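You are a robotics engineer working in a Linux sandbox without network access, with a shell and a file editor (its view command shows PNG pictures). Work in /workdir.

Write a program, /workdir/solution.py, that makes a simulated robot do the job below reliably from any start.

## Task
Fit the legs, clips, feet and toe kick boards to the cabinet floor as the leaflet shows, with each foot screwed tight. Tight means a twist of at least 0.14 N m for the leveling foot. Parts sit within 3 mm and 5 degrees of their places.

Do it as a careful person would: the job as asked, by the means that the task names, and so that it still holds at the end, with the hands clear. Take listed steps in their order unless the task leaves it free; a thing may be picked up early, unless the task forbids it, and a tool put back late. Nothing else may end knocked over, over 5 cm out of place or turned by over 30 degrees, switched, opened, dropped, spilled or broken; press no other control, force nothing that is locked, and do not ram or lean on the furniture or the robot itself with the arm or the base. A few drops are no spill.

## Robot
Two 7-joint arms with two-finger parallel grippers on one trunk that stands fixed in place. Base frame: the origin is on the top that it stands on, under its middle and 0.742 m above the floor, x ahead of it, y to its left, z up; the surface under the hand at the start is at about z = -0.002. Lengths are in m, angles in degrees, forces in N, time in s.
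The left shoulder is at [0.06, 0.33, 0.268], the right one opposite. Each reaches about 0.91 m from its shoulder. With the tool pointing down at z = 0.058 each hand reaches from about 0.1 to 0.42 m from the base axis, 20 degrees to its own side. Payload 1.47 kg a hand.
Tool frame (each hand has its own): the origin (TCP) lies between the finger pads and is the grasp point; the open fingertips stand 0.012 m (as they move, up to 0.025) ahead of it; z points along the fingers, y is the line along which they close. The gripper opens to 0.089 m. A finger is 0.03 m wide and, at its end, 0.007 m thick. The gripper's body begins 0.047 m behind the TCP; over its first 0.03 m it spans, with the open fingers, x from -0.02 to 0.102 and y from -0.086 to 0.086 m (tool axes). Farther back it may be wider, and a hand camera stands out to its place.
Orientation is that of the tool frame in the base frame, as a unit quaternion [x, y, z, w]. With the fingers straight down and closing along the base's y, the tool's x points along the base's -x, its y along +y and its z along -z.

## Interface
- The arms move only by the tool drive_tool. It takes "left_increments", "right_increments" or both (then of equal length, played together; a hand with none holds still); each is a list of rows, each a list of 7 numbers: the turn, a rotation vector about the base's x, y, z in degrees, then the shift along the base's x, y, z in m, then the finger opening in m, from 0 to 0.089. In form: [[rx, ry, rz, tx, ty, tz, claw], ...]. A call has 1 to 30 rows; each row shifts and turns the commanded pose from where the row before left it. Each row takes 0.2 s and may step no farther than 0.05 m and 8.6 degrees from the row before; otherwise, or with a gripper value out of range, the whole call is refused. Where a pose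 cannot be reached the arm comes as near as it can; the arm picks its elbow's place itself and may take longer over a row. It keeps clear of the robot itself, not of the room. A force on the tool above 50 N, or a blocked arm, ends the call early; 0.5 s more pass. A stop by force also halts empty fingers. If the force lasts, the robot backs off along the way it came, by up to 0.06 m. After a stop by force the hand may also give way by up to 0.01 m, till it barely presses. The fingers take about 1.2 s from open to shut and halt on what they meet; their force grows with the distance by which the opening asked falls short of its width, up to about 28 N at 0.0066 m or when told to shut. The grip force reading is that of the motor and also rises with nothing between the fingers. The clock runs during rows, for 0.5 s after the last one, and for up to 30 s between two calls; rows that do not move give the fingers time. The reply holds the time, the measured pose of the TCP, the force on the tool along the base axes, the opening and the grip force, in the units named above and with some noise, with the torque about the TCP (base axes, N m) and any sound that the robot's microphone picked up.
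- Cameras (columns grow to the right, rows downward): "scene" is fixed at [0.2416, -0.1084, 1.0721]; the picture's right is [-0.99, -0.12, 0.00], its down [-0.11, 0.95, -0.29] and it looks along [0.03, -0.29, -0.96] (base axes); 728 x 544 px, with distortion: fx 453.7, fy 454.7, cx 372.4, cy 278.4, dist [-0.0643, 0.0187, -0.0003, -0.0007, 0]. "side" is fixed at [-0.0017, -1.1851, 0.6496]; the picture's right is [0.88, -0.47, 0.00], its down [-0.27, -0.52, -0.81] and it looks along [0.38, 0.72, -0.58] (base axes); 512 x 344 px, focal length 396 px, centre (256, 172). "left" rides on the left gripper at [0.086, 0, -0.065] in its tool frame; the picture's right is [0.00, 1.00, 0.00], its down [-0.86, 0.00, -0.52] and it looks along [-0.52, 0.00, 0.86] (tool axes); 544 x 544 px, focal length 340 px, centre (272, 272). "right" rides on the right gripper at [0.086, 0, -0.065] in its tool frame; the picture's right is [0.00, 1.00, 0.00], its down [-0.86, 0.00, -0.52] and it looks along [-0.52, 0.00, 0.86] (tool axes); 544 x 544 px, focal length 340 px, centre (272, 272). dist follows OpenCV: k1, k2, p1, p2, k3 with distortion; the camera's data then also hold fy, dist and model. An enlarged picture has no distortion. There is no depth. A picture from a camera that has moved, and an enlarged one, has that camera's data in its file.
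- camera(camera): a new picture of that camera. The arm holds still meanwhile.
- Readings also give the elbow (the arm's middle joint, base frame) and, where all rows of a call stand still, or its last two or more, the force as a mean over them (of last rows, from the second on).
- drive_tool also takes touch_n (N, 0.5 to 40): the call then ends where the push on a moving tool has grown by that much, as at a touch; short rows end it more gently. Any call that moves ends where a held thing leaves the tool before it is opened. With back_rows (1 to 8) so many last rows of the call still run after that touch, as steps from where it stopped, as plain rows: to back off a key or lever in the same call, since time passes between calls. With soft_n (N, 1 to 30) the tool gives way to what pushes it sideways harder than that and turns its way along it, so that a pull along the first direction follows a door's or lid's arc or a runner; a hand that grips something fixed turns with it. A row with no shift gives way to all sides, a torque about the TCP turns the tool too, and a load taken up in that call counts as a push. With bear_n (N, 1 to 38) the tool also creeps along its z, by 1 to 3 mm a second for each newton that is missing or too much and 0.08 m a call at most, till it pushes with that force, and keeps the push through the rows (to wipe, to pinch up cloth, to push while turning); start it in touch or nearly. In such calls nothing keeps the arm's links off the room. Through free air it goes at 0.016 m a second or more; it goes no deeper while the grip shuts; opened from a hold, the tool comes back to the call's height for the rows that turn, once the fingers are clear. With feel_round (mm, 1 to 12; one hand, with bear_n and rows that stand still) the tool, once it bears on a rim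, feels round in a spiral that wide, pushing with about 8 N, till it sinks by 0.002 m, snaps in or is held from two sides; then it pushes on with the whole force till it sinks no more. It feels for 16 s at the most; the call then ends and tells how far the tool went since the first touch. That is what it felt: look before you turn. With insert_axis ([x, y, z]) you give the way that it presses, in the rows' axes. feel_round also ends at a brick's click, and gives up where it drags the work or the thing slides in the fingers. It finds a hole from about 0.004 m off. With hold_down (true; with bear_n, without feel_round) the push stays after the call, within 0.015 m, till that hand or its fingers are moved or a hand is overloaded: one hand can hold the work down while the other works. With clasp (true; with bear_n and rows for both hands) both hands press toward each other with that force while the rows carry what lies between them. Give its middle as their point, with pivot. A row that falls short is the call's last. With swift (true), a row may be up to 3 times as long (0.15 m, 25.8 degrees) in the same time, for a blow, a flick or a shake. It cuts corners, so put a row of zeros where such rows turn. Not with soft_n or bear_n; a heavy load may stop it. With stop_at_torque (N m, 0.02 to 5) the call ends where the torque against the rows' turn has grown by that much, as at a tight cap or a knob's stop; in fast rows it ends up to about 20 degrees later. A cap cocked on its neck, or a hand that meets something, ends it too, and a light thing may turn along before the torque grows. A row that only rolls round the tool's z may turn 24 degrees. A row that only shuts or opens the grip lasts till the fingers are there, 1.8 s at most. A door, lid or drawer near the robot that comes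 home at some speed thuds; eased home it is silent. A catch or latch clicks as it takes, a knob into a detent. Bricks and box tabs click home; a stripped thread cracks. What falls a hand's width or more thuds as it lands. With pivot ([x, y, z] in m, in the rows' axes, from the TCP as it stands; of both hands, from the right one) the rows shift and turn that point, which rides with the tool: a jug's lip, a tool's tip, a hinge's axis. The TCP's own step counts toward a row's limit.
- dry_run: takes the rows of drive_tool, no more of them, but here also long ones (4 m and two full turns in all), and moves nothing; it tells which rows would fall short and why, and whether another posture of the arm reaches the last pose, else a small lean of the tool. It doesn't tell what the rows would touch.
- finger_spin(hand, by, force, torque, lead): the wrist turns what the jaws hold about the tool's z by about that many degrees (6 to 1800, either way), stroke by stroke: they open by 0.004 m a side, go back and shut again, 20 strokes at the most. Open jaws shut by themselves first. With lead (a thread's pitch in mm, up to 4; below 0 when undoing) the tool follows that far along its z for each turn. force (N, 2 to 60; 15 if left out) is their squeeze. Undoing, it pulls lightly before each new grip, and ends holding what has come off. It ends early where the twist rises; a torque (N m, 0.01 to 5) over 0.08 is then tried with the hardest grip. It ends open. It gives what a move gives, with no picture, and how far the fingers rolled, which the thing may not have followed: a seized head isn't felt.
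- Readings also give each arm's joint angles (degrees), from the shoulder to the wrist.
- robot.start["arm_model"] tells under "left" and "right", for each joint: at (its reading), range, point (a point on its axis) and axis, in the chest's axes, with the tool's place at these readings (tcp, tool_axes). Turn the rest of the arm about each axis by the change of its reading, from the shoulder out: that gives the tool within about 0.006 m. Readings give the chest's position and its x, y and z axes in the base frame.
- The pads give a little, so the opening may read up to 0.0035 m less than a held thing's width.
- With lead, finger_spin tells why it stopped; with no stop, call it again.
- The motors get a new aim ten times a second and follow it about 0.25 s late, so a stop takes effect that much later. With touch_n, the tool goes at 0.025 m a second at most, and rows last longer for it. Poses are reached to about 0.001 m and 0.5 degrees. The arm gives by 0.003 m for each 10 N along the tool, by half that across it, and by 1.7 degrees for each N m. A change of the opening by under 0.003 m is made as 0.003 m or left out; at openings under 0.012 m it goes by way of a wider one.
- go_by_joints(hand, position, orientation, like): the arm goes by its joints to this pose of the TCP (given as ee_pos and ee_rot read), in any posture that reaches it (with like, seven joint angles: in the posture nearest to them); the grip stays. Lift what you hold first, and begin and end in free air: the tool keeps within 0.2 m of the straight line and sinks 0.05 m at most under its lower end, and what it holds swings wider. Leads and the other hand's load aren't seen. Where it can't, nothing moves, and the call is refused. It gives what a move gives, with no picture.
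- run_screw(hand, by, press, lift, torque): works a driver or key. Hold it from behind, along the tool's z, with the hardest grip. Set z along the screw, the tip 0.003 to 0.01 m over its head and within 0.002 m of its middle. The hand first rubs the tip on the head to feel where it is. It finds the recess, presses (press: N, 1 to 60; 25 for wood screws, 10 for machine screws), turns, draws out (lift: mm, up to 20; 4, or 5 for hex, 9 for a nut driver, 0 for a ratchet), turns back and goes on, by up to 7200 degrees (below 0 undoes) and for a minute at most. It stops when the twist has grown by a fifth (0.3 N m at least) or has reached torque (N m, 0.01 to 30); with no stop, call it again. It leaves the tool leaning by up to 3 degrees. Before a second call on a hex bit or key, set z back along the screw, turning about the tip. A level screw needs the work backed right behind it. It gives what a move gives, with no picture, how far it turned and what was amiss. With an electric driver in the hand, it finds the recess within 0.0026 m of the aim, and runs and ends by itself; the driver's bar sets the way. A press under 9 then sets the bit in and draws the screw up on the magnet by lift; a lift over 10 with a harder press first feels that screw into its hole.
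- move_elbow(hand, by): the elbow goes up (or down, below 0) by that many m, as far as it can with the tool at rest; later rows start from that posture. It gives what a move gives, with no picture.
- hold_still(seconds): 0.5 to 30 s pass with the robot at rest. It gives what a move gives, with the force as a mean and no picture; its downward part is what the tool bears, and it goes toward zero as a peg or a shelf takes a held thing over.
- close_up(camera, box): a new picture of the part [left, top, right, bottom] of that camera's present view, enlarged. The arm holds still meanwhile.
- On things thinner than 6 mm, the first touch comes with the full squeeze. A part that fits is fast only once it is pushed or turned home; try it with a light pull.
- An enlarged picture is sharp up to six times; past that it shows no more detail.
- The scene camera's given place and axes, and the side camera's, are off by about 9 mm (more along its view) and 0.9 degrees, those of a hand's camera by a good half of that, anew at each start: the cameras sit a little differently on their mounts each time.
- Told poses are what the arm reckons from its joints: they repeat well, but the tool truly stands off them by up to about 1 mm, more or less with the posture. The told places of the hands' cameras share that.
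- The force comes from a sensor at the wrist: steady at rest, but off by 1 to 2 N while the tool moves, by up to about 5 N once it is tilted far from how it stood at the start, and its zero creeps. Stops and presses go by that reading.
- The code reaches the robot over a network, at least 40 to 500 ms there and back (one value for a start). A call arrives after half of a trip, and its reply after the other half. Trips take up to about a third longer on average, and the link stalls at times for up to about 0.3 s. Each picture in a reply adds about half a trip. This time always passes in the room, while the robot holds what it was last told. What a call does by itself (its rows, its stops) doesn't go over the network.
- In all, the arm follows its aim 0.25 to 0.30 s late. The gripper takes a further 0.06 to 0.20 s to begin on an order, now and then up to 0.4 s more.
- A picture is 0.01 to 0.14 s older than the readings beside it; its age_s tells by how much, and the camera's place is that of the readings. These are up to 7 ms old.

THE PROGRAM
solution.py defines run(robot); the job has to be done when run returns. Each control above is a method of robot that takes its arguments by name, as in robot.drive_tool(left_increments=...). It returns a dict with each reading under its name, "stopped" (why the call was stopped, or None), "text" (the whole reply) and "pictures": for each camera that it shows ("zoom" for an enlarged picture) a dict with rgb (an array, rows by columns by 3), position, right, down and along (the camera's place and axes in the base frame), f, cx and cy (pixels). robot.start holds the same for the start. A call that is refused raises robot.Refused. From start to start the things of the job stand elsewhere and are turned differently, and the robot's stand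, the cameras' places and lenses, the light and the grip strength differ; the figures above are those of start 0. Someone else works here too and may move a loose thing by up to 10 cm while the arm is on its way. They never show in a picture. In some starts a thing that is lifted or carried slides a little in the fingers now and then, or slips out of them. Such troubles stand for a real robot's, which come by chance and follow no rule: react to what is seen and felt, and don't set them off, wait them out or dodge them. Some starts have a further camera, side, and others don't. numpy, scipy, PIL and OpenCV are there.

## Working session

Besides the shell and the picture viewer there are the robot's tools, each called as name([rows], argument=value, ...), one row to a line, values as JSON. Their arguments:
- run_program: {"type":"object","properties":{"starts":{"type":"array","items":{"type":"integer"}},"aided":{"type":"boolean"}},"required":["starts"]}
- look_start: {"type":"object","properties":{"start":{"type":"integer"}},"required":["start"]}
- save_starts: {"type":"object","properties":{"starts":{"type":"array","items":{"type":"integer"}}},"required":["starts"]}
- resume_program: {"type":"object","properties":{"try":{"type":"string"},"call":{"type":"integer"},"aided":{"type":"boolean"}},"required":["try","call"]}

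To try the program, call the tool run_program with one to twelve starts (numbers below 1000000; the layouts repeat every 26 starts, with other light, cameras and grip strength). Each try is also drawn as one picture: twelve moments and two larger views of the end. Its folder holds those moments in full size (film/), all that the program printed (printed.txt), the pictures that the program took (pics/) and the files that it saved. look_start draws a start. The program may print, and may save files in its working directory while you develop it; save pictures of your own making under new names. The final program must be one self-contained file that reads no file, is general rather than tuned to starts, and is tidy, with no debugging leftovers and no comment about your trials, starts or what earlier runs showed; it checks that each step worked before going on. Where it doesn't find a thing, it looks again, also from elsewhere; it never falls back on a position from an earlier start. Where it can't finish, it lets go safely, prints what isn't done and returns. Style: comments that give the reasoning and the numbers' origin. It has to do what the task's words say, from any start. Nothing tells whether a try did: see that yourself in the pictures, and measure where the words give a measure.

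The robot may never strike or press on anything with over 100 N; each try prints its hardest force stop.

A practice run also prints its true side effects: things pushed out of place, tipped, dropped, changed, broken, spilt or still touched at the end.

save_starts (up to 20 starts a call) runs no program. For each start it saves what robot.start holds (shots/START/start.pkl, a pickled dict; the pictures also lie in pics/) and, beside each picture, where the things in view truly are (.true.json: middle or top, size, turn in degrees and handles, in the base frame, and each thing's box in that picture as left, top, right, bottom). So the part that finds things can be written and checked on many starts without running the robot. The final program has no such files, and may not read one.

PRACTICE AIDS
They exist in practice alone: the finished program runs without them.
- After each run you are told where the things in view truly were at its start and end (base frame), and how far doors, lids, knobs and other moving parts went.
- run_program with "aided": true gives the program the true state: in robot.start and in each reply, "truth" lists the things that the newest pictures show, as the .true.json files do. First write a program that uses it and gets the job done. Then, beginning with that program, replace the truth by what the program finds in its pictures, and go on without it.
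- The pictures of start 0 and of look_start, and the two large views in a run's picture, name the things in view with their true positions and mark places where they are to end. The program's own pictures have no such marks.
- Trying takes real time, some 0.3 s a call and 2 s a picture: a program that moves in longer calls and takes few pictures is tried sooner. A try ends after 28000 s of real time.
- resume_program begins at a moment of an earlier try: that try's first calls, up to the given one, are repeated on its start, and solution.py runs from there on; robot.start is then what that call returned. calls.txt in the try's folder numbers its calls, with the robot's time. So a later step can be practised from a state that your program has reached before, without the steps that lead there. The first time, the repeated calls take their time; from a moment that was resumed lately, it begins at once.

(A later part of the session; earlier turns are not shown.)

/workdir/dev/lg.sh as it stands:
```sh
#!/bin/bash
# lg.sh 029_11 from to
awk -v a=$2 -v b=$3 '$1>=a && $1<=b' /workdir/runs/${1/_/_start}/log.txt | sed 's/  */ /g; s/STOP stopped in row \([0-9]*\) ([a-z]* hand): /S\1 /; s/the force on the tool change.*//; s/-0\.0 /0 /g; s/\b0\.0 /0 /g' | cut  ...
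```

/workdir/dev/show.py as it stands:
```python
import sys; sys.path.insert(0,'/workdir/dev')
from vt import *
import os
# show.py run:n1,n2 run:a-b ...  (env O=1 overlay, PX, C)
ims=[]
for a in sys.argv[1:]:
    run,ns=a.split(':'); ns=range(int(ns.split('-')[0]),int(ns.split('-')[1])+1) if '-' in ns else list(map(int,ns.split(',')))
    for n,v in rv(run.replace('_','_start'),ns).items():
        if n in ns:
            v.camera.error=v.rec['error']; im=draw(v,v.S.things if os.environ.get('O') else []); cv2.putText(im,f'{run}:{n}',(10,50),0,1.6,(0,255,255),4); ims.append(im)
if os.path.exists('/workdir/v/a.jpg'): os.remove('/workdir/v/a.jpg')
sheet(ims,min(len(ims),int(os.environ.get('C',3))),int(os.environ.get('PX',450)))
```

```bash
cd /workdir && cat src/20_arm.py src/50_motion.py
```

```text
# ---------------------------------------------------------------- the robot's build

# From each joint to the next, the last to the TCP; the joints turn about z and y by turns.
# These and the ranges (less a few degrees) are those of robot.start["arm_model"]. Joint 6 stays
# above zero, though: at -12 the wrist is singular, and the robot carries nothing through there.
LINKS = np.array([[0, 0, 0], [0, 0, 0], [0, 0, 293], [52.5, 0, 0], [-77.5, 0, 342.5],
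                  [0, 0, 0], [-76, 0, 247]])
LOWEST = np.array([-172, -112, -172, 0, -172, 2, -172])
HIGHEST = np.array([172, 114, 172, 181, 172, 174, 172])
WIDEST = 89.0


def rod(start, end, radius):
    """Balls (x, y, z, radius) that fill a rod with round ends."""
    count = int(norm(np.subtract(end, start)) / radius + 1.99)
    return np.c_[np.linspace(start, end, count), np.full(count, radius)]


# The shell round each joint's frame, sized from pictures of the arms.
SHELLS = [np.vstack(rods) for rods in (
    [rod((0, 0, -230), (0, 0, 0), 51)],
    [rod((0, 35, 0), (0, 70, 0), 48), rod((0, 70, 37), (0, 70, 110), 48),
     rod((0, 35, 140), (0, 0, 160), 48)],
    [rod((0, 0, -95), (0, 0, -55), 46), rod((26, 0, -27), (52, 0, 0), 46)],
    [rod((0, -70, 0), (-77, -68, 60), 45), rod((-77, -33, 75), (-77, 0, 90), 44),
     rod((-77, 0, 125), (-77, 0, 190), 44)],
    [rod((0, -35, -140), (0, -70, -110), 32), rod((0, -72, -85), (0, -75, -30), 32),
     rod((0, -60, 0), (0, 20, 0), 43)],
    [rod((-38, 0, 0), (-76, 0, -10), 41), rod((-76, 0, 20), (-76, 0, 110), 41)])]


def fingertip(opening):
    """How far the fingertips stand ahead of the TCP: they swing on 54.7 mm links."""
    return np.sqrt(54.7 ** 2 - (opening / 2 - 9.5) ** 2) - 30


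def hand_balls(opening):
    """The gripper as balls in the tool frame, sized from the task's text and from pictures."""
    half, tip = opening / 2, fingertip(opening)
    swing = np.arcsin((half - 9.5) / 54.7) + np.radians(22)
    knuckle = np.array([0, np.sin(swing), np.cos(swing)])
    finger = [rod((-11.5, half + 3.5, tip - 3.5), (11.5, half + 3.5, tip - 3.5), 4)]
    finger += [rod((-9, half + 6.5, tip - back), (9, half + 6.5, tip - back), 7)
               for back in (14, 24, 34)]
    finger += [rod((-6, half + 11, tip - 48), (6, half + 11, tip - 48), 9),
               rod((0, half + 21, tip - 58), (0, 35, -94) + 50 * knuckle, 10),
               rod((0, 35, -94) + 38 * knuckle, (0, 35, -94) + 26 * knuckle, 10)]
    body = [rod((x, -38, -62), (x, 38, -62), 16) for x in (-9, 9)]
    body += [rod((0, -24, -85), (0, 24, -85), 30), rod((0, -20, -120), (0, 20, -120), 32),
             rod((-36, 0, -92), (-36, 0, -106), 22), rod((0, -44, -162), (0, 44, -162), 14),
             rod((39, 0, -121), (78, 0, -93), 9), rod((26, 0, -66), (62, 0, -74), 19),
             [[95, 0, -81, 24]]]
    return np.vstack([np.vstack(finger), np.vstack(finger) * [1, -1, 1, 1], *body])


def ball_gap(a, a_radii, b, b_radii):
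    """The least gap between two sets of balls, for each of several postures."""
    squares = ((a ** 2).sum(2)[:, :, None] + (b ** 2).sum(2)[:, None]
               - 2 * a @ b.transpose(0, 2, 1))
    return (np.sqrt(np.abs(squares)) - a_radii[:, None] - b_radii).min((1, 2))


class Arm:
    """One arm: its kinematics, and what it was last told."""

    def __init__(self, name, side):
        self.name, self.side = name, side
        self.shoulder = np.array([60, 330 * side, 268.0])
        # Both arms are built alike, but the left one reads its roll joints the other way round.
        self.signs = np.array([-side, 1, -side, 1, -side, 1, -side])
        self.parked = np.array([95.0 * side, -20, 0, 115, 0, 85, 0])  # High up, out to its side.
        self.opening = WIDEST
        self.held = self.grip = None  # What it holds, and how.
        self.refused = []  # Postures to which the robot found no way.

    def read(self, reply):
        def reading(key):
            return np.array(reply[f'{self.name}_{key}'], float)
        self.tool = shift(*1000 * reading('ee_pos'))
        self.tool[:3, :3] = Rotation.from_quat(reading('ee_rot')).as_matrix()
        self.joints = reading('joint angles') * self.signs
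        self.force, self.torque = reading('force'), reading('torque')
        self.width = 1000 * float(reading('gripper_width'))

    def frames(self, postures):
        """Postures x 7 poses, one for each joint; the last is the tool's."""
        postures = np.atleast_2d(postures) + [0, 0, 0, 0, 0, 0, 180]
        chain = [shift(*self.shoulder)]
        for j, link in enumerate(LINKS):
            chain.append(chain[-1] @ shift(*link) @ turn('zy'[j % 2], postures[:, j]))
        return np.stack(chain[1:], 1)

    def shells(self, frames, joints=range(6)):
        """Centres and radii of the balls round these joints."""
        centres = [apply(frames[:, j], SHELLS[j][:, :3]) for j in joints]
        return np.concatenate(centres, 1), np.concatenate([SHELLS[j][:, 3] for j in joints])

    def load(self):
        """The hand and what it holds, as balls in the tool frame."""
        balls = hand_balls(self.width)
        if self.held:
            return np.vstack([balls, self.held.kind.balls(inv(self.grip.tool))])
        return balls

    def balls(self):
        """The whole arm where it stands, as balls."""
        centres, radii = self.shells(self.frames(self.joints))
        hand = hand_balls(self.width)
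        return np.vstack([np.c_[centres[0], radii],
                          np.c_[apply(self.tool, hand[:, :3]), hand[:, 3]]])

    def postures(self, tool):
        """All postures that reach a pose. With the last joint set, the rest is closed form."""
        q7 = np.arange(-168, 169, 4.0)
        wrist = tool @ turn('z', -q7 - 180) @ shift(*-LINKS[6])
        reach = wrist[:, :3, 3] - self.shoulder
        upper, lower = LINKS[2] + LINKS[3], LINKS[4]
        with np.errstate(invalid='ignore'):
            bend = np.arccos(((reach ** 2).sum(1) - upper @ upper - lower @ lower)
                             / (2 * norm(upper) * norm(lower)))
            q4 = np.degrees(bend + np.arccos(unit(upper) @ unit(lower)))
            # The line from shoulder to wrist is known in the forearm's frame and in the wrist's;
            # joints 5 and 6 have to turn the one into the other.
            a = turn('y', -q4)[:, :3, :3] @ upper + lower
            b = np.einsum('nji,nj->ni', wrist[:, :3, :3], reach)
            spread = np.arccos(a[:, 2] / np.hypot(b[:, 0], b[:, 2]))
        found = []
        for flip, over in itertools.product((1, -1), repeat=2):
            q6 = np.degrees(flip * spread - np.arctan2(b[:, 0], b[:, 2]))
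            c = np.einsum('nij,nj->ni', turn('y', q6)[:, :3, :3], b)
            q5 = np.degrees(np.arctan2(a[:, 1], a[:, 0]) - np.arctan2(c[:, 1], c[:, 0]))
            rest = wrist @ turn('y', -q6) @ turn('z', -q5) @ turn('y', -q4)
            three = np.degrees([np.arctan2(over * rest[:, 1, 2], over * rest[:, 0, 2]),
                                over * np.arccos(np.clip(rest[:, 2, 2], -1, 1)),
                                np.arctan2(over * rest[:, 2, 1], -over * rest[:, 2, 0])])
            found.append(np.stack([*three, q4, q5, q6, q7], 1))
        found = (np.vstack(found) + 180) % 360 - 180
        return found[((found > LOWEST + 1) & (found < HIGHEST - 1)).all(1)]

    def follow(self, posture, end):
        """The postures on a straight tool move, which drive_tool makes with the least joint
        motion; None where the arm would lose its way (stretched out, or a joint at its stop)."""
        frames = self.frames(posture)[0]
        start = frames[6]
        step = step_to(start, end)
        count = int(max(norm(step[:3]) / 15, norm(step[3:]) / 10)) + 1
        path = [posture]
        for share in [*np.arange(1, count + 1) / count, 1]:
            axes = np.array([frames[j, :3, 2 - j % 2] for j in range(7)])
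            levers = (frames[6, :3, 3] - frames[:, :3, 3]) / 1000
            jacobian = np.c_[np.cross(axes, levers), axes].T
            miss = step_to(frames[6], moved(start, share * step))
            change = np.linalg.pinv(jacobian) @ np.r_[np.degrees(miss[:3] / 1000), miss[3:]]
            path.append(path[-1] + change)
            if np.abs(change).max() > 20 or (np.clip(path[-1], LOWEST, HIGHEST) != path[-1]).any():
                return None
            frames = self.frames(path[-1])[0]
# ---------------------------------------------------------------- moving

# The least clearances. The tool reaches a pose to 1 mm and things are located to about 1 mm; the
# elbow gets only to within some degrees of the posture asked; and the robot refuses to bring a
# hand any nearer to its own links.
HAND_ROOM, ARM_ROOM, SELF_ROOM = 2.5, 15.0, 12.0
TRAVEL_ROOM = 22.0  # Extra on long moves, which cut corners.
# The arms' columns as the robot reckons them, sized from where dry_run refuses to go.
COLUMNS = [cylinder(*size, 60, y) for y in (-330, 330)
           for size in ((116, 0, 300), (143, 34, 100), (126, 100, 160))]


def elbow_up(postures):
    """Postures with the elbow low, at the side or behind, are hard to get into and out of."""
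    return (np.abs(postures[:, 2]) < 70) & (postures[:, 1] > -80)


class Mover:
    """Moves the arms clear of the things in the scene; the robot itself doesn't."""

    def __init__(self, robot, scene):
        self.robot, self.scene = robot, scene
        self.arms = [Arm('right', -1), Arm('left', 1)]
        self.busy = self.arms[0]  # The one that moved last.
        self.random = np.random.default_rng(0)
        for arm in self.arms:
            arm.read(robot.start)

    def other(self, arm):
        return self.arms[arm is self.arms[0]]

    def call(self, control, **arguments):
        try:
            reply = getattr(self.robot, control)(**arguments)
        except self.robot.Refused as refusal:
            raise Refusal(f'{control} was refused: {refusal}') from None
        for arm in self.arms if 'left_ee_pos' in reply else ():
            arm.read(reply)
        for arm in self.arms:
            if arm.held and (arm.width < arm.grip.width / 2
                             or 'left the tool' in (reply.get('stopped') or '')):
                lost, arm.held = arm.held, None
                self.scene.things.remove(lost)
                raise Setback(f'a {lost.kind.name} slipped out of the fingers')
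            if arm.held:
                arm.held.pose = arm.tool @ inv(arm.grip.tool)
        return reply

    def drive(self, arm, *ends, pace=25.0, swing=8.0, **guards):
        """Straight tool moves through these poses, `pace` mm or `swing` degrees a row at most.
        Returns whether one of the guards (options of drive_tool) ended them."""
        rows = []
        for start, end in zip((arm.tool, *ends), ends):
            step = step_to(start, end)
            count = int(max(norm(step[:3]) / pace, norm(step[3:]) / swing) - 1e-6) + 1
            rows += [np.r_[step[3:] / count, step[:3] / count / 1000, arm.opening / 1000]] * count
        for i in range(0, len(rows), 30):
            increments = {f'{arm.name}_increments': np.round(rows[i:i + 30], 6).tolist()}
            stopped = self.call('drive_tool', **increments, **guards)['stopped']
            if stopped and not guards:
                raise Setback(stopped)
            if stopped:
                return True
        return False

    def rise(self, arm, height, **options):
        return self.drive(arm, shift(z=height) @ arm.tool, **options)

    def lift_clear(self, arm):
        """Goes straight up till the hand and its load are above all things on the table."""
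        height = self.scene.table + 150 - apply(arm.tool, arm.load()[:, :3])[:, 2].min()
        if self.room(arm, arm.joints, arm.load(), self.scene.unseen) < 0:
            height = max(height, 60)
        if height > 0:
            self.rise(arm, height, pace=12)

    def roll(self, arm, angle, **options):
        """Turns the tool about the upright through it, anticlockwise from above."""
        count = int(np.ceil(abs(angle) / options['swing']))
        return self.drive(arm, *[moved(arm.tool, [0, 0, 0, 0, 0, angle * (i + 1) / count])
                                 for i in range(count)], **options)

    def fingers(self, arm, opening):
        arm.opening = opening
        self.drive(arm, arm.tool)

    def room(self, arm, postures, balls, blocks, now=False):
        """For each posture, the clearance to spare with these balls in the hand. The other arm is
        taken as it stands `now`, or else as parked."""
        frames = arm.frames(postures)
        hand = apply(frames[:, 6], balls[:, :3]), balls[:, 3]
        other = self.other(arm)
        there = other.frames(other.joints if now else other.parked)
        other_balls = hand_balls(WIDEST)[::3]
        other_hand = apply(there[:, 6], other_balls[:, :3]), other_balls[:, 3]
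        links = arm.shells(frames, range(1, 6))
        wrist, shoulder = arm.shells(frames, (4, 5)), arm.shells(frames, (0, 1))
        own = np.min([clearance(*hand, COLUMNS),
                      ball_gap(*hand, *arm.shells(frames, range(1, 5))),
                      ball_gap(*wrist, *shoulder) - SELF_ROOM,
                      ball_gap(*hand, *other.shells(there)) - FAR / 2,
                      ball_gap(*links, *other.shells(there)) - FAR,
                      ball_gap(*links, *other_hand) - FAR], 0)
        return np.min([own - SELF_ROOM, clearance(*links, blocks) - ARM_ROOM,
                       clearance(*hand, blocks) - HAND_ROOM], 0)

    def room_to(self, arm, tool):
        """The clearance to spare at the end of a straight move from where the arm is."""
        path = arm.follow(arm.joints, tool)
        if path is None:
            return -FAR
        return self.room(arm, path[-1], hand_balls(arm.width), self.scene.obstacles(arm.held))[0]

    def gets_through(self, arm, posture, tools, balls, blocks):
        """Through how many of these poses straight moves get the tool, from this posture."""
        postures = [posture]
        for tool in tools:
            path = arm.follow(postures[-1], tool)
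            if path is None:
                break
            postures.append(path[-1])
        room = self.room(arm, postures, balls, blocks)
        return int(np.argmin(np.r_[room[1:] >= min(room[0], 0), False]))

    def reach(self, arm, poses, balls, blocks):
        """A joint path for a straight move from the first pose to the last, and the clearance that
        it has to spare; or None. It is worked out backward, since the end is the tight part."""
        postures = arm.postures(poses[-1])
        postures = postures[elbow_up(postures)]
        # With joints 3 and 5 near zero the elbow is highest and the wrist far from its stops.
        strain = (np.abs(postures) @ [0.05, 0, 0.3, 0, 0.1, 0, 0]
                  + np.maximum(np.abs(postures[:, [3, 6]]) - [172, 150], 0) @ [3, 1])
        for batch in np.array_split(np.argsort(strain), len(strain) // 50 + 1):
            room = self.room(arm, postures[batch], balls, blocks) if len(batch) else batch
            order = np.argsort(strain[batch] - 2 * np.minimum(room, TRAVEL_ROOM))
            for posture in postures[batch[order[room[order] >= 0]]][:20:4]:
                path = arm.follow(posture, poses[0])
                spare = -1 if path is None else self.room(arm, path, balls, blocks).min()
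                if (spare >= 0 and elbow_up(path).all()
                        and all(np.abs(path[-1] - each).max() > 15 for each in arm.refused)):
                    return path[::-1], spare
        return None

    def waypoints(self, arm, goal):
        """Random postures through which the way to `goal` may lead, all with the tool downward:
        some with the hand just above the straight line, and many with it higher up."""
        nodes = arm.joints + self.random.choice([0, 0.5, 1], (240, 1)) * (goal - arm.joints)
        nodes += (self.random.normal([0, -15, 0, -25, 0, 35, 0], [20, 20, 10, 25, 20, 25, 40],
                                     nodes.shape) * self.random.uniform(0.2, 1.2, (240, 1)))
        nodes = list(np.clip(nodes, LOWEST + 10, HIGHEST - 10))
        between = np.linspace(arm.joints, goal, 120)
        tools = arm.frames(between)[:, 6]
        tools[:, :3, 3] = self.random.normal(np.linspace(*tools[[0, -1], :3, 3], 120) + [0, 0, 40],
                                             [70, 70, 25])
        for near, tool in zip(between, tools) if arm.held else ():
            postures = arm.postures(tool)
            nodes += list(postures[np.argsort(norm(postures - near, axis=1))[:1]])
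        return np.array(nodes)[arm.frames(nodes)[:, 6, 2, 2] < -0.5]

    def route(self, arm, goal, straight):
        """The postures to pass on the way to `goal`: none if it may go `straight` and can, else the
        shortest clear chain of waypoints."""
        start, balls = arm.joints, arm.load()
        tools = arm.frames([start, goal])[:, 6]
        lowest = apply(tools, balls[:, :3])[..., 2].min()
        blocks = self.scene.skyline(arm.held, top=lowest - TRAVEL_ROOM)
        room = functools.partial(self.room, arm, balls=balls, blocks=blocks, now=True)
        ends = room([start, goal])

        def clear(a, b):
            way = np.linspace(a, b, int(np.abs(b - a).max() / 3) + 2)
            # A tight end is left gradually: a quarter mm more for each degree away from it.
            needed = [spare - 3 + np.abs(way - end).max(1) / 4
                      for end, spare in zip((start, goal), ends)]
            return (room(way) >= np.minimum(np.min(needed, 0), TRAVEL_ROOM)).all()

        if straight and clear(start, goal):
            return [goal]
        nodes = self.waypoints(arm, goal)
        nodes = np.vstack([start, goal, nodes[room(nodes) > min(TRAVEL_ROOM, ends.min() + 10)]])
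        # A stop on the way takes as long as 40 degrees of travel. A part is carried low, so that
        # it doesn't bounce far if it slips: each mm of extra height counts as a degree.
        costs = np.abs(nodes[:, None] - nodes).max(2) + 40
        if arm.held:
            costs += np.maximum(arm.frames(nodes)[:, 6, 2, 3] - tools[:, 2, 3].max(), 0)
        costs[0, 1] = costs[1, 0] = np.inf
        checked = set()
        while len(checked) < 400:
            before = dijkstra(costs, indices=1, return_predecessors=True)[1]
            chain = [0]
            while chain[-1] > 1 or len(chain) == 1:
                chain.append(before[chain[-1]])
            if chain[-1] < 0:
                break
            for a, b in zip(chain, chain[1:]):
                if (a, b) not in checked:
                    checked.add((a, b))
                    if not clear(nodes[a], nodes[b]):
                        costs[a, b] = costs[b, a] = np.inf
                        break
            else:
                return list(nodes[chain[1:]])
        return None

    def swing_through(self, arm, stops):
        """Goes by the joints through these postures; False if the robot refuses one."""
        while stops:
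            tools = arm.frames(np.linspace(arm.joints, stops[0], 9))[:, 6]
            way = tools[:, :3, 3]
            # go_by_joints takes another way if the tool strays 200 mm or sags 50 mm on this one,
            # and it carries nothing while a joint turns by much more than half a turn.
            strays = norm(np.cross(way - way[0], unit(way[-1] - way[0])), axis=1).max()
            if (strays > 150 or way[:, 2].min() < way[[0, -1], 2].min() - 35
                    or np.abs(stops[0] - arm.joints).max() > 180):
                stops.insert(0, (arm.joints + stops[0]) / 2)
                continue
            try:
                reply = self.call(
                    'go_by_joints', hand=arm.name, position=(way[-1] / 1000).tolist(),
                    orientation=Rotation.from_matrix(tools[-1, :3, :3]).as_quat().tolist(),
                    like=(stops.pop(0) * arm.signs).tolist())
            except Refusal:
                return False
            if reply['stopped']:
                raise Setback(reply['stopped'])
        return True

    def travel(self, arm, goal):
        """Brings an arm to a posture, with whatever its hand holds. An idle arm makes way."""
        if goal is not arm.parked and not self.other(arm).held:
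            self.park(self.other(arm))
        self.busy = arm
        for attempt in range(6):
            stops = self.route(arm, goal, straight=not attempt)
            if stops and self.swing_through(arm, stops):
                self.call('hold_still', seconds=0.5)  # The arm is not quite at rest yet.
                return
        arm.refused.append(goal)
        raise Refusal(f'the {arm.name} arm has no clear way')

    def park(self, arm):
        if apart(arm.tool, arm.frames(arm.parked)[0, 6]) > 20:
            self.travel(arm, arm.parked)
```

```bash
cd /workdir && dev/lg.sh 044_263 94 128 | grep -v " r go\| l go" | cut -c1-150; dev/lg.sh 044_263 142 179 | grep -v " r go\| l go" | cut -c1-150; O=1 PX=400 C=4 python3 dev/show.py 044_263:97-104 044_263:119-127 044_263:143-151 044_263:167-178
```

```text
94 r d6(0 0 0 140.0) [357.5 -209.1 182.0|89.2 t0.4] F -0.5 -0.4 0.1 T-0.01 w0.0 
95 r d1(0 0 0 0.0) [358.0 -208.9 182.3|89.2 t0.4] F -0.3 -0.1 0.3 T-0.01 w88.9 
95 table 0.23 0.25 1.01 3.15 -0.45 -0.37 -0.26; 0.03 2.26 9.30 0.25 -0.06 -0.21;
95 cabinet floor [358.5 -208.5 0.2|89.4 t0.0]
95 leaflet [589.1 1.0 0.2|93.0 t0.0]
95 leaflet [569.2 460.0 0.2|-87.2 t0.0]
95 leaflet [632.4 -478.6 0.2|-84.2 t0.0]
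95 board [358.7 -410.8 5.2|-1.8 t0.0]
95 board [311.6 24.4 5.2|-165.1 t0.0]
95 board stand [358.4 -410.8 0.2|178.3 t0.0]
95 board stand [311.4 24.2 0.2|15.1 t0.0]
95 foot holder [365.6 -508.5 0.2|97.0 t0.0]
95 leg [313.6 187.6 0.2|37.9 t0.0]
95 leg [179.9 -141.2 0.2|4.4 t0.0]
95 leg [85.3 98.9 0.2|79.7 t0.0]
95 leg [92.7 -131.0 0.2|57.8 t0.0]
95 clip [284.9 -597.6 0.2|170.6 t0.0]
95 clip [181.4 -618.4 0.2|-8.5 t0.0]
95 clip [160.5 -302.3 0.2|4.4 t0.0]
95 clip [291.6 -675.8 0.2|21.4 t0.0]
95 foot [75.9 -457.3 0.2|11.8 t0.0]
95 foot [189.2 -478.9 0.2|11.8 t0.0]
95 foot [472.8 -495.3 5.2|11.8 t0.0]
95 foot [469.7 -597.6 0.2|11.8 t0.0]
95 == move_aside right clip[160.5 -302.3 0.2|4.4 t0.0] g114 [217.3 138.8 0.2|-135.0 t0.0]
96 r d1(0 0 0 0.0) [358.0 -208.9 182.3|89.2 t0.4] F -0.4 -0.2 0.4 T-0.01 w31.7 
99 confirm clip True m0.62 step 0.8 -0.1 0 0 0 0.1 
100 r d24(0.1 0.8 0.2 -119.6) to5 [210.2 -298.8 51.7|-175.6 t34.9] F -1.1 -0.4 0 T0.00 w31.7 
101 confirm clip True m0.64 step 0.5 -0.1 0 0 0 0 
102 r d6(0.1 1.4 0.2 -20.3) to5 [211.6 -298.5 31.1|-175.6 t34.9] F -1.1 -0.5 0.2 T0.00 w31.7 
103 r d1(0 0 0 0.0) [212.6 -298.3 31.6|-175.6 t34.9] F -0.5 -0.6 2.6 T-0.01 w13.3 
104 r d8(0 0 0 140.0) [212.0 -298.4 54.6|-175.6 t34.7] F -1.0 -0.4 -0.2 T-0.02 w0.0 S2 the held thing left the tool;
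104 !! SETBACK a clip slipped out of the fingers
105 r d1(0 0 0 0.0) [212.0 -298.3 54.4|-175.6 t34.8] F -1.1 -0.5 -0.2 T-0.01 w16.1 
106 r d10(0 0 0 119.8) [212.0 -298.5 174.9|-175.6 t34.7] F -1.1 -0.6 -0.2 T-0.03 w16.1 
118 confirm cabinet floor True m0.76 step 0.2 0 0 0 0 0 
118 confirm board True m0.60 step 0.3 -0.1 0 0 0 0.1 
118 confirm leg True m0.62 step 0.3 0.5 0 0 0 0 
118 confirm leg True m0.62 step 0 0.4 0 0 0 0.1 
118 confirm foot True m0.58 step -0.1 -0.2 0 0 0 0 
118 confirm foot True m0.56 step 0 -0.3 0 0 0 0 
118 confirm clip False m0.00 step 0 0 0 0 0 0 
118 confirm clip False m0.00 step 0 0 0 0 0 0 
118 confirm clip False m0.00 step 0 0 0 0 0 0 
118 confirm clip False m0.00 step 0 0 0 0 0 0 
118 refresh 4 views; gone new clip[157.5 -302.0 0.2|3.9 t0.0]
118 == move_aside right clip[157.5 -302.0 0.2|3.9 t0.0] g114 [217.3 138.8 0.2|-135.0 t0.0]
119 r d1(0 0 0 0.0) [213.0 -443.9 298.7|-90.0 t20.0] F -0.6 -0.2 0 T-0.02 w32.0 
123 confirm clip True m0.64 step 0.8 -0.2 0 0 0 0 
124 r d24(0 0.5 0.1 -119.7) to5 [207.4 -299.1 51.6|-176.1 t34.9] F -1.2 -0.3 -0.2 T0.01 w32.0 
125 confirm clip True m0.68 step 0.1 0 0 0 0 0.1 
126 r d6(0.2 0.8 0.3 -20.2) to5 [208.3 -298.6 31.5|-176.1 t34.8] F -1.1 -0.3 -0.5 T0.01 w32.0 
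127 r d1(0 0 0 0.0) [210.0 -298.3 33.2|-176.1 t34.8] F 0.6 -0.3 5.5 T0.00 w0.0 
127 !! SETBACK the fingers shut to 0 mm on a clip
128 r d1(0 0 0 1.6) [208.6 -298.9 33.7|-176.0 t34.9] F -0.7 -0.5 1.4 T-0.01 w0.0 
142 confirm cabinet floor True m0.75 step 0 -0.1 0 0 0 0 
142 confirm board True m0.61 step 0.1 -0.2 0 0 0 -0.1 
142 confirm leg True m0.63 step -0.1 -0.2 0 0 0 0.3 
142 confirm leg True m0.62 step -0.1 -0.2 0 0 0 0.2 
142 confirm foot True m0.59 step 0.1 -0.1 0 0 0 0 
142 confirm foot True m0.56 step 0.1 -0.1 0 0 0 0 
142 confirm clip True m0.80 step -5.4 -0.9 0 0 0 -0.3 
142 refresh 4 views; gone new
142 == move_aside right clip[153.0 -303.1 0.2|3.7 t0.0] g114 [217.3 138.8 0.2|-135.0 t0.0]
143 r d1(0 0 0 0.0) [211.7 -443.5 298.2|-90.0 t20.0] F -0.5 0.1 0.2 T-0.02 w32.0 
147 confirm clip True m0.64 step 0.6 -0.1 0 0 0 0 
148 r d24(0 0.3 0.2 -119.8) to5 [202.9 -300.2 50.9|-176.3 t35.1] F -1.0 -0.2 -0.1 T0.01 w32.0 
149 confirm clip True m0.66 step 0.3 -0.1 0 0 0 0.2 
150 r d6(0.1 0.8 0.2 -19.5) to5 [203.7 -300.2 32.3|-176.4 t35.1] F -1.3 -0.3 0 T0.02 w32.0 
151 r d1(0 0 0 0.0) [204.9 -299.9 33.5|-176.3 t35.1] F -0.1 -0.5 4.0 T0.03 w0.0 
151 !! SETBACK the fingers shut to 0 mm on a clip
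152 r d1(0 0 0 0.0) [204.8 -300.0 33.5|-176.4 t35.1] F -1.1 -0.1 -0.1 T0.03 w16.1 
153 r d12(0 0 0 140.7) [203.6 -300.2 173.0|-176.3 t34.9] F -1.0 -0.5 -0.3 T-0.02 w16.1 
166 confirm cabinet floor True m0.76 step 0.1 0.1 0 0 0 0 
166 confirm board True m0.60 step 0.1 0 0 0 0 0 
166 confirm leg True m0.63 step 0 0 0 0 0 0 
166 confirm leg True m0.62 step 0.1 0 0 0 0 -0.2 
166 confirm foot True m0.60 step 0 0 0 0 0 0 
166 confirm foot True m0.54 step -0.1 0.1 0 0 0 0 
166 confirm clip True m0.80 step -3.8 -0.5 0 0 0 0.2 
166 refresh 4 views; gone new
166 == move_aside right clip[150.1 -303.9 0.2|4.1 t0.0] g119 [217.3 138.8 0.2|-135.0 t0.0]
167 r d1(0 0 0 0.0) [205.9 -445.0 298.3|-90.0 t20.0] F -0.5 0.2 0.2 T-0.02 w32.0 
171 confirm clip True m0.67 step 0.8 -0.1 0 0 0 0 
172 r d24(-0.1 0.4 -0.2 -119.4) to5 [189.8 -301.6 51.8|-175.5 t35.0] F -1.1 -0.5 -0.1 T-0.01 w32.0 
173 confirm clip True m0.63 step 0.4 -0.2 0 0 0 0 
174 r d6(-0.1 1.3 0.2 -20.4) to5 [192.1 -301.1 31.4|-176.4 t34.8] F -1.3 -0.5 0 T-0.02 w32.0 
175 r d1(0 0 0 0.0) [192.0 -301.2 31.4|-176.4 t34.8] F -1.2 -0.4 0 T-0.01 w15.6 
176 r d8(0 0 0 140.0) [190.8 -301.4 171.8|-176.4 t34.8] F -1.2 -0.3 -0.3 T0.00 w15.6 
177 REFUSED go_by_joints it found no way there; nothing moved from 52.8 -44.3 -41.7 156.1 -14.1 94.3 -151.8 to 82.6 -39.0 -8.1 154.3 -12.5 7
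177 !! SETBACK go_by_joints was refused: it found no way there; nothing moved
178 !! SETBACK a clip slipped out of the fingers
179 r d1(0 0 0 0.0) [327.7 -150.5 199.3|95.0 t10.8] F -0.4 0.2 0.6 T0.00 w16.1 
```

View /workdir/v/a.jpg

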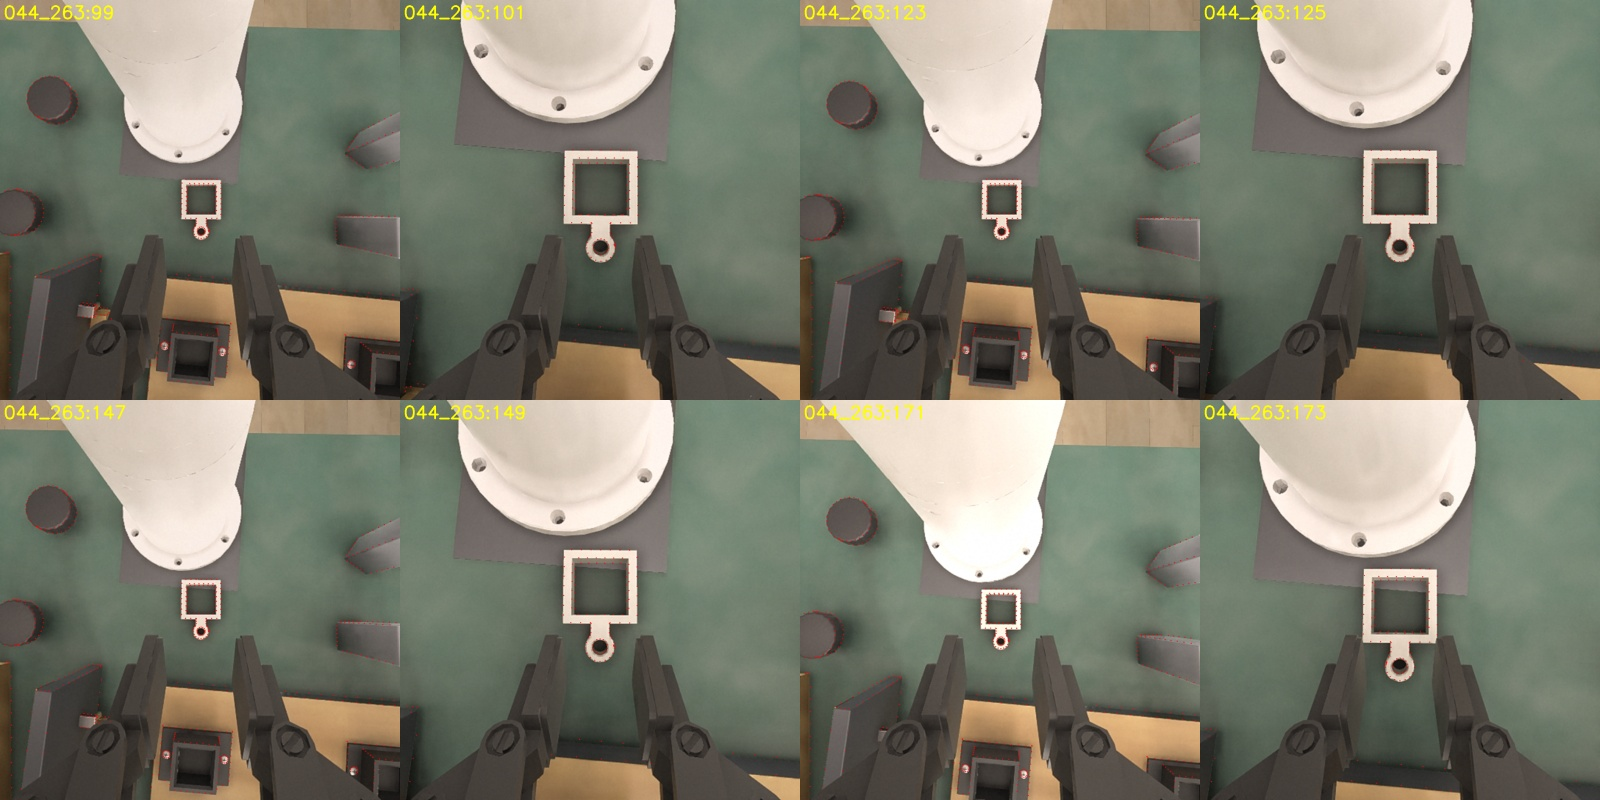

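```bash
cd /workdir && cat src/70_grips.py
```

```text
# ---------------------------------------------------------------- choosing grips

GAPE = 16.0  # The fingers come down this much wider than the thing.
HOVER = shift(z=8)  # From this high over the table, a thing is set down by feel.
BACK_OFF = shift(z=-90)  # Along the tool: the way in and out when a board changes hands.


class Grip(namedtuple('Grip', 'tool width fits')):
    """The tool's pose in a thing's frame and the width between the pads. A grip that `fits` is
    good for fitting the thing, the others only for bringing it where it is easier to take."""

    excess = 2.0  # The fingers may halt this much wider than they should.

    def opening(self):
        return min(self.width + GAPE, WIDEST) if self.width else 0

    def balls(self):
        return np.vstack([hand_balls(self.width), hand_balls(self.opening())])

    def clear_of(self, kind):
        """Whether only the pads touch the thing."""
        balls = hand_balls(self.width)
        return (kind.distance(apply(self.tool, balls[:, :3])) > balls[:, 3] - 1).all()

    def on(self, pose, back=0.0):
        """The tool's pose at a thing that lies like this, or so far back on the way there."""
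        return shift(z=back) @ pose @ self.tool

    def passes(self, kind, pose):
        """Whether the open fingers come down past a thing. They have to point within 60 degrees of
        straight down and close within 25 of level; a round thing has a side where it is level."""
        _, slant, upward = pose[2] @ self.tool[:, :3]
        if upward > -0.5 or abs(slant) > (0.14 if kind is FOOT else 0.42):
            return False
        return abs(slant) < 0.14 or self.misses(kind, pose)

    def misses(self, kind, pose):
        balls = hand_balls(self.opening())
        way = apply(np.array([self.on(pose, back) for back in range(0, 40, 5)]), balls[:, :3])
        return clearance(way, balls[:, 3], Thing(kind, pose).blocks()).min() > 1


class EdgeGrip(Grip):
    """A grip on the raised edge of a fallen board: the hand comes along its fingers. To keep clear
    of the table it is up to 25 degrees steeper than the board, which lines up as it is lifted."""

    excess = 12.0

    def on(self, pose, back=0.0):
        tool, pads = pose @ self.tool, fingertip(self.width) - 8
        steeper = np.clip(45 + np.degrees(np.arcsin(np.clip(tool[2, 2], -1, 1))), 0, 25)
        return tool @ shift(z=pads) @ turn('x', steeper * np.sign(tool[2, 1])) @ shift(z=-pads - back)

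    def passes(self, kind, pose):
        return self.on(pose)[2, 2] < -0.4 and self.misses(kind, pose)


def grip_at(point, yaw, lean, beyond, width, fits, aside=0):
    """A grip with the fingertips `beyond` a point of the thing and `aside` from it."""
    return Grip(shift(*point) @ down(yaw, lean) @ shift(aside, 0, beyond - fingertip(width)),
                width, fits)


def both(*sizes):
    return [sign * size for size in sizes for sign in ((1, -1) if size else (1,))]


def clip_grips():
    """A leaning finger stays back so far that its corner, 15 mm off its middle, is 2.4 mm above
    the table. Only pads beside the middle of the square can push a clip down without cocking it."""
    spans = (0, 0, 40.2), (10.4, 90, 60.9), (EYE, 0, 15.6)  # Across, lengthwise, and by the eye.
    for (x, yaw, width), aside, lean, side in itertools.product(
            spans, both(0, 10, 18), both(0, 15, 25, 35, 45), (0, 180)):
        beyond = (4.6 - 15 * abs(np.sin(np.radians(lean)))) / np.cos(np.radians(lean))
        # The pad's low corner has to lie well on the side face, or on the tip of the eye.
        off = abs(aside - 0.3 * lean)
        point = apply(shift(x, 0, 7) @ turn('z', yaw + side), np.array([aside, 0, 0]))[0]
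        grip = grip_at(point, yaw + side, lean, beyond, width, not x and off < 5)
        if off < (12 if x else 19) and grip.clear_of(CLIP):
            yield grip


def endwise_grips(height, half, sides):
    """Grips on the two ends of a thing that lies on one of these sides, `half` from its axis."""
    return [Grip(shift(z=height / 2) @ turn('z', side) @ turn('x', 90)
                 @ grip_at((0, 0, half - 15), yaw, lean, 0, height, False).tool, height, False)
            for side in sides for yaw in (0, 180) for lean in both(0, 20, 40)]


def bracket_grips():
    """A board that lies flat is too wide for the fingers, but its 10 mm brackets are not. The tool
    comes at several slopes to the board's face, and stays 2 mm off it."""
    for slope, x, side in itertools.product((90, 65, 115, 135), (-90, 90), (1, -1)):
        grip = grip_at((x, 8, 39), 90 * side, -slope * side, 0, 10, False,
                       15 * side * np.sign(90 - slope))
        if grip.clear_of(BOARD):
            yield grip


def edge_grips():
    """On a board's top edge and on its bottom edge, where the pins begin 21 mm up."""
    upturned = shift(z=90) @ turn('y', 180)
    for top, depth, x, yaw in itertools.product((True, False), (20, 14),
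                                                both(0, 40, 70, 95, 115), (0, 180)):
        tool = grip_at((x, 0, 90), yaw, 0, depth, 12, top).tool
        yield EdgeGrip(tool if top else upturned @ tool, 12, top)


# The handiest come first. Leaning grips get at things close to an arm's foot and at things that
# lie on their side.
GRIPS = {
    LEG: [grip_at((0, 0, 74), 0, lean, 24, 30, True) for lean in both(0, 20, 35, 50)]
    + [grip_at((0, 0, 58), 0, lean, beyond, 30, True) for beyond in (1.5, -4) for lean in both(45)]
    + [grip_at((0, 0, 42.5 + z), 0, lean, -2, 30, False)
       for z in both(0, 20, 38) for lean in both(90, 70, 110, 50, 130)]
    + endwise_grips(85, 15, [0])
    + [grip_at((-5 * side, 0, 75), 0, lean * side, 0, 30, False, -15 * side)  # By a corner.
       for lean in (45, 20) for side in (1, -1)],
    CLIP: list(clip_grips()) + endwise_grips(14, 20, [0, 90, 180]),
    FOOT: [grip_at((0, 0, 29), 0, lean, 4.5, 43.8, abs(lean) < 40, aside)
           for aside in both(0, 7) for lean in both(0, 15, 30, 51, 70, 90, 105)]
    + [grip_at((0, 0, 29), 0, 0, 1, 43.8, True)]
    + [grip_at((0, 0, 8), 0, lean, 2, 14.6, False) for lean in both(135, 122, 148, 165) + [180]]
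    + endwise_grips(35, 12, [0]),
    BOARD: [grip_at((x, 0, 85), yaw, lean, 24, 12, True)
            for x in both(0, 25, 50, 75, 100) for lean in (0, 15, -15, 30) for yaw in (0, 180)]
    + list(bracket_grips()) + list(edge_grips()),
    FLOOR: [grip_at(place[:3, 3] + [0, 0, 9], yaw, 0, 5, 42, False)
            for place in SOCKETS[:2] for yaw in (0, 90, 180, 270)]}

# How the tool gets to a thing: the thing's pose (one of those that look alike), the posture high
# above it, that at the grip, and how far apart the two are.
Approach = namedtuple('Approach', 'pose high low rise')
Plan = namedtuple('Plan', 'thing arm grip goal')


class Planner:
    def __init__(self, scene, mover):
        self.scene, self.mover = scene, mover

    def approaches(self, arm, thing, pose, grip):
        """The ways to a thing at this pose, those with most room for the hand first."""
        poses = pose @ turn('z', np.arange(0, 360, 360 / thing.kind.spins))
        poses = np.array([pose for pose in poses if grip.passes(thing.kind, pose)])
        if not len(poses):
            return
        balls = grip.balls()
        centres = apply(np.array([grip.on(pose) for pose in poses]), balls[:, :3])
        room = clearance(centres, balls[:, 3], self.scene.blocks(thing))
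        roomiest = np.argsort(-np.minimum(room, 20) - clearance(centres, balls[:, 3], COLUMNS) / 4)
        obstacles = self.scene.obstacles(thing)
        for pose in poses[roomiest[room[roomiest] >= HAND_ROOM]]:
            for rise in 140, 90:  # The first lifts a thing over all others.
                found = self.mover.reach(arm, [grip.on(pose, rise), grip.on(pose)], balls, obstacles)
                if found:
                    yield Approach(pose, found[0][0], found[0][-1], rise)
                    break

    def stroke(self, arm, foot, posture):
        """How many degrees the tool can turn a foot clockwise from this posture."""
        tool = arm.frames(posture)[0, 6]
        tools = [moved(tool, [0, 0, 0, 0, 0, -angle]) for angle in range(10, 330, 10)]
        return 10 * self.mover.gets_through(arm, posture, tools, GRIPS[FOOT][0].balls(),
                                            self.scene.obstacles(foot))

    def approach(self, arm, thing, pose, grip):
        """The best way down; to a foot on its thread, the one that leaves the longest stroke."""
        ways = self.approaches(arm, thing, pose, grip)
        if thing.kind is FOOT and thing.seat is not None:
            return max(ways, key=lambda way: self.stroke(arm, thing, way.low), default=None)
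        return next(ways, None)

    def over(self, seat):
        """Just above a seat, so that the parts that form it are no obstacle to the fingertips."""
        return shift(z=3) @ self.scene.floor.pose @ seat

    def takes(self, thing, pose, grips):
        """The arms and grips with which a thing can be taken."""
        arms = sorted(self.mover.arms, key=lambda arm: max(
            norm(arm.shoulder - each[:3, 3]) for each in (pose, self.scene.floor.pose)))
        pairs = sorted(((arm, grip) for grip in grips for arm in arms),
                       key=lambda pair: thing.tries.count((pair[0], id(pair[1]))) // 2)
        return ((arm, grip) for arm, grip in pairs if self.approach(arm, thing, pose, grip))

    def can_take(self, thing, pose):
        return any(self.takes(thing, pose, GRIPS[thing.kind]))

    def regrip(self, thing):
        """A plan for gripping a part in its seat. A foot is screwed by rolling the tool, so it has
        to be held along its axis, if possible by an arm that has room for a quarter turn."""
        if thing.kind is FOOT:
            takes = sorted(self.takes(thing, thing.pose, GRIPS[FOOT][:1]), key=lambda take: -min(
                self.stroke(take[0], thing, self.approach(take[0], thing, thing.pose, take[1]).low),
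                90))
        else:
            takes = self.takes(thing, thing.pose, [grip for grip in GRIPS[thing.kind] if grip.fits])
        return next((Plan(thing, arm, grip, thing.seat) for arm, grip in takes), None)

    def direct(self, thing, pose=None):
        """A plan that brings a thing from its pose, or this one, straight to a free seat."""
        pose = thing.pose if pose is None else pose
        for arm, grip in self.takes(thing, pose, [each for each in GRIPS[thing.kind] if each.fits]):
            # Each arm leaves the other one the seats that are nearest to it.
            other = self.mover.other(arm).shoulder
            for seat in sorted(self.scene.free_seats(thing.kind),
                               key=lambda seat: -norm(self.over(seat)[:3, 3] - other)):
                if self.approach(arm, thing, self.over(seat), grip):
                    return Plan(thing, arm, grip, seat)
        return None

    def meeting(self, thing, giver, hold):
        """How a board that is held like this can change hands, midway between the arms and high
        above the work: the other hand's grip on its top edge, and each arm's way in."""
        arms, balls = (giver, self.mover.other(giver)), hand_balls(WIDEST / 2)
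        poses = [shift(330, 0, z) @ turn('z', yaw) @ turn('x', roll) @ shift(*-BOARD.middle)
                 for z in (250, 340, 400) for yaw in (0, 180) for roll in range(0, 360, 15)]
        options = [(grip, np.array([pose @ hold.tool, pose @ grip.tool]))
                   for pose in poses for grip in GRIPS[BOARD][:2]]
        for grip, tools in sorted(options, key=lambda option: option[1][:, 2, 2].max().round(2)):
            a, b = apply(tools, balls[:, :3])[:, None]
            # Each hand points across from its own side.
            if (all(tool[1, 2] * arm.side < 0 for arm, tool in zip(arms, tools))
                    and ball_gap(a, balls[:, 3], b, balls[:, 3]) > TRAVEL_ROOM):
                found = [self.mover.reach(arm, [tool @ BACK_OFF, tool], balls,
                                          self.scene.skyline(thing)) for arm, tool in zip(arms, tools)]
                if all(found):
                    return grip, *map(first, found)
        return None

    def handing_over(self, thing):
        """A plan for a fallen board: the mat has too little room to turn it upright in stages."""
        for arm, grip in self.takes(thing, thing.pose, GRIPS[BOARD]) if thing.kind is BOARD else ():
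            meeting = not grip.fits and self.meeting(thing, arm, grip)
            if meeting:
                return Plan(thing, arm, grip, meeting)
        return None

    def places(self, thing, rests):
        """Poses on bare mat to set a thing down in, the roomiest and nearest first."""
        scene = self.scene
        points, beyond = scene.mat[scene.mat[:, 3] > 50, :3], scene.mat[scene.mat[:, 3] <= 10, :3]
        room = np.min([block.distance(points) for block in scene.blocks(thing)]
                      + [norm(points[:, :2] - arm.shoulder[:2], axis=1) - 130
                         for arm in self.mover.arms], 0)
        away = sum(norm(points - each.middle(), axis=1) for each in (thing, scene.floor))
        spots, most = [], 40 if thing.kind is BOARD else 12  # Few of them will do for a board.
        for i in np.argsort(away / 10 - np.minimum(room, thing.kind.size / 2 + 70)):
            if len(spots) < most and room[i] > 50 and all(norm(points[i] - at) > 70 for at in spots):
                spots.append(points[i])
        goals = (shift(*spot) @ turn('z', yaw) @ rest
                 for rest, spot, yaw in itertools.product(rests, spots, range(0, 360, 45)))
        return (goal for goal in goals if scene.gap(thing, goal) > 25
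                and thing.kind.blocks[0].at(goal).distance(beyond).min() > 10)

    def resting_place(self, arm):
        """Where to put a held thing down: on bare mat, in any way that it can lie or else just as
        it hangs now."""
        thing, hanging = arm.held, shift(*-arm.held.pose[:3, 3]) @ arm.held.pose
        for goal in self.places(thing, [*thing.kind.layings, thing.kind.resting(hanging)]):
            if self.approach(arm, thing, HOVER @ goal, arm.grip):
                return goal
        raise Setback(f'there is no place to put a {thing.kind.name} down')

    def detour(self, thing, suits=lambda goal: True):
        """A plan that sets a thing down where it can be fitted from; failing that, more upright;
        failing that, in a roomy place that allows other grips."""
        takes = list(itertools.islice(self.takes(thing, thing.pose, GRIPS[thing.kind]), 6))
        fallback = None
        for goal in filter(suits, self.places(thing, thing.kind.layings)) if takes else ():
            for arm, grip in takes:
                if self.approach(arm, thing, goal, grip):
                    if self.direct(thing, goal):
                        return Plan(thing, arm, grip, goal)
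                    gain = goal[2, 2] - thing.pose[2, 2]  # The most upright ways come first.
                    if gain > 0.3 or (gain > -0.3 and apart(goal, thing.pose) > 100):
                        fallback = fallback or Plan(thing, arm, grip, goal)
                    break
        return fallback

    def clearing(self, thing):
        """A plan that moves another loose part away, if that keeps the hand from this one."""
        def far_off(other, pose):
            return min(block.at(pose).distance(thing.middle()) for block in other.kind.blocks) > 150

        for other in (other for kind in SEATS for other in self.scene.loose(kind)):
            if other is not thing and not far_off(other, other.pose):
                with self.scene.supposing([each for each in self.scene.things if each is not other]):
                    helps = self.can_take(thing, thing.pose) or self.towing(thing)
                plan = helps and self.detour(other, functools.partial(far_off, other))
                if plan:
                    return plan
        return None

    def towing(self, thing):
        """A plan that drags a lying part under the shut fingertips to where they can get round it."""
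        if self.can_take(thing, thing.pose):
            return None
        skin = apply(thing.pose, thing.kind.skin)
        top = shift(*skin[skin[:, 2] > skin[:, 2].max() - 3].mean(0)[:2], skin[:, 2].max() + 3)
        grips = [Grip(inv(thing.pose) @ top @ down(yaw, lean)
                      @ shift(15 * np.sign(lean), 0, -fingertip(0)), 0, False)
                 for lean in both(0, 20, 40) for yaw in range(0, 360, 30)]
        takes = list(itertools.islice(self.takes(thing, thing.pose, grips), 12))
        ways = list(turn('z', np.arange(0, 360, 15))[:, :3, 0]) if takes else []
        for far in range(15, 180, 15):
            # It may brush other things by a few mm: they only steer it.
            ways = [way for way in ways
                    if self.scene.gap(thing, shift(*far * way[:2], 3) @ thing.pose) > -3]
            for way in ways:
                goal = shift(*far * way) @ thing.pose
                if self.can_take(thing, goal) and self.can_take(thing, shift(*-10 * way) @ goal):
                    for arm, grip in takes:
                        if all(self.approach(arm, thing, shift(*-back * way) @ goal, grip)
                               for back in range(0, far, 20)):
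                            return Plan(thing, arm, grip, goal)
        return None

    def hemmed_in(self, thing):
        """Whether a part could no longer be taken once the legs stand in their sockets."""
        fitted = [Thing(kind, self.over(seat)) for kind in (LEG, CLIP, FOOT) for seat in SEATS[kind]]
        with self.scene.supposing(self.scene.things + fitted):
            return not self.can_take(thing, thing.pose)

    def roomier_floor(self):
        """A plan that slides the cabinet floor away from an arm's foot, or None if it has room.
        The hand can turn freely only from 165 mm off an arm's axis; 40 mm is still in place."""
        floor = self.scene.floor
        seats = np.array([seat[:3, 3] for seat in SEATS[LEG] + SEATS[BOARD]])

        def cramp(pose):
            nearest = min(norm(apply(pose, seats)[:, :2] - arm.shoulder[:2], axis=1).min()
                          for arm in self.mover.arms)
            return max(165 - nearest, 0) + apart(pose, floor.pose) / 10

        goals = [shift(*way * far) @ floor.pose for far in range(10, 41, 5)
                 for way in turn('z', np.arange(0, 360, 15))[:, :3, 0]]
        for goal in sorted(goals, key=cramp):
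            if cramp(goal) > cramp(floor.pose) - 3:
                return None
            if self.scene.gap(floor, goal) > min(self.scene.gap(floor, floor.pose), 5):
                for arm, grip in self.takes(floor, floor.pose, GRIPS[FLOOR]):
                    if self.approach(arm, floor, goal, grip):
                        return Plan(floor, arm, grip, goal)
        return None
```

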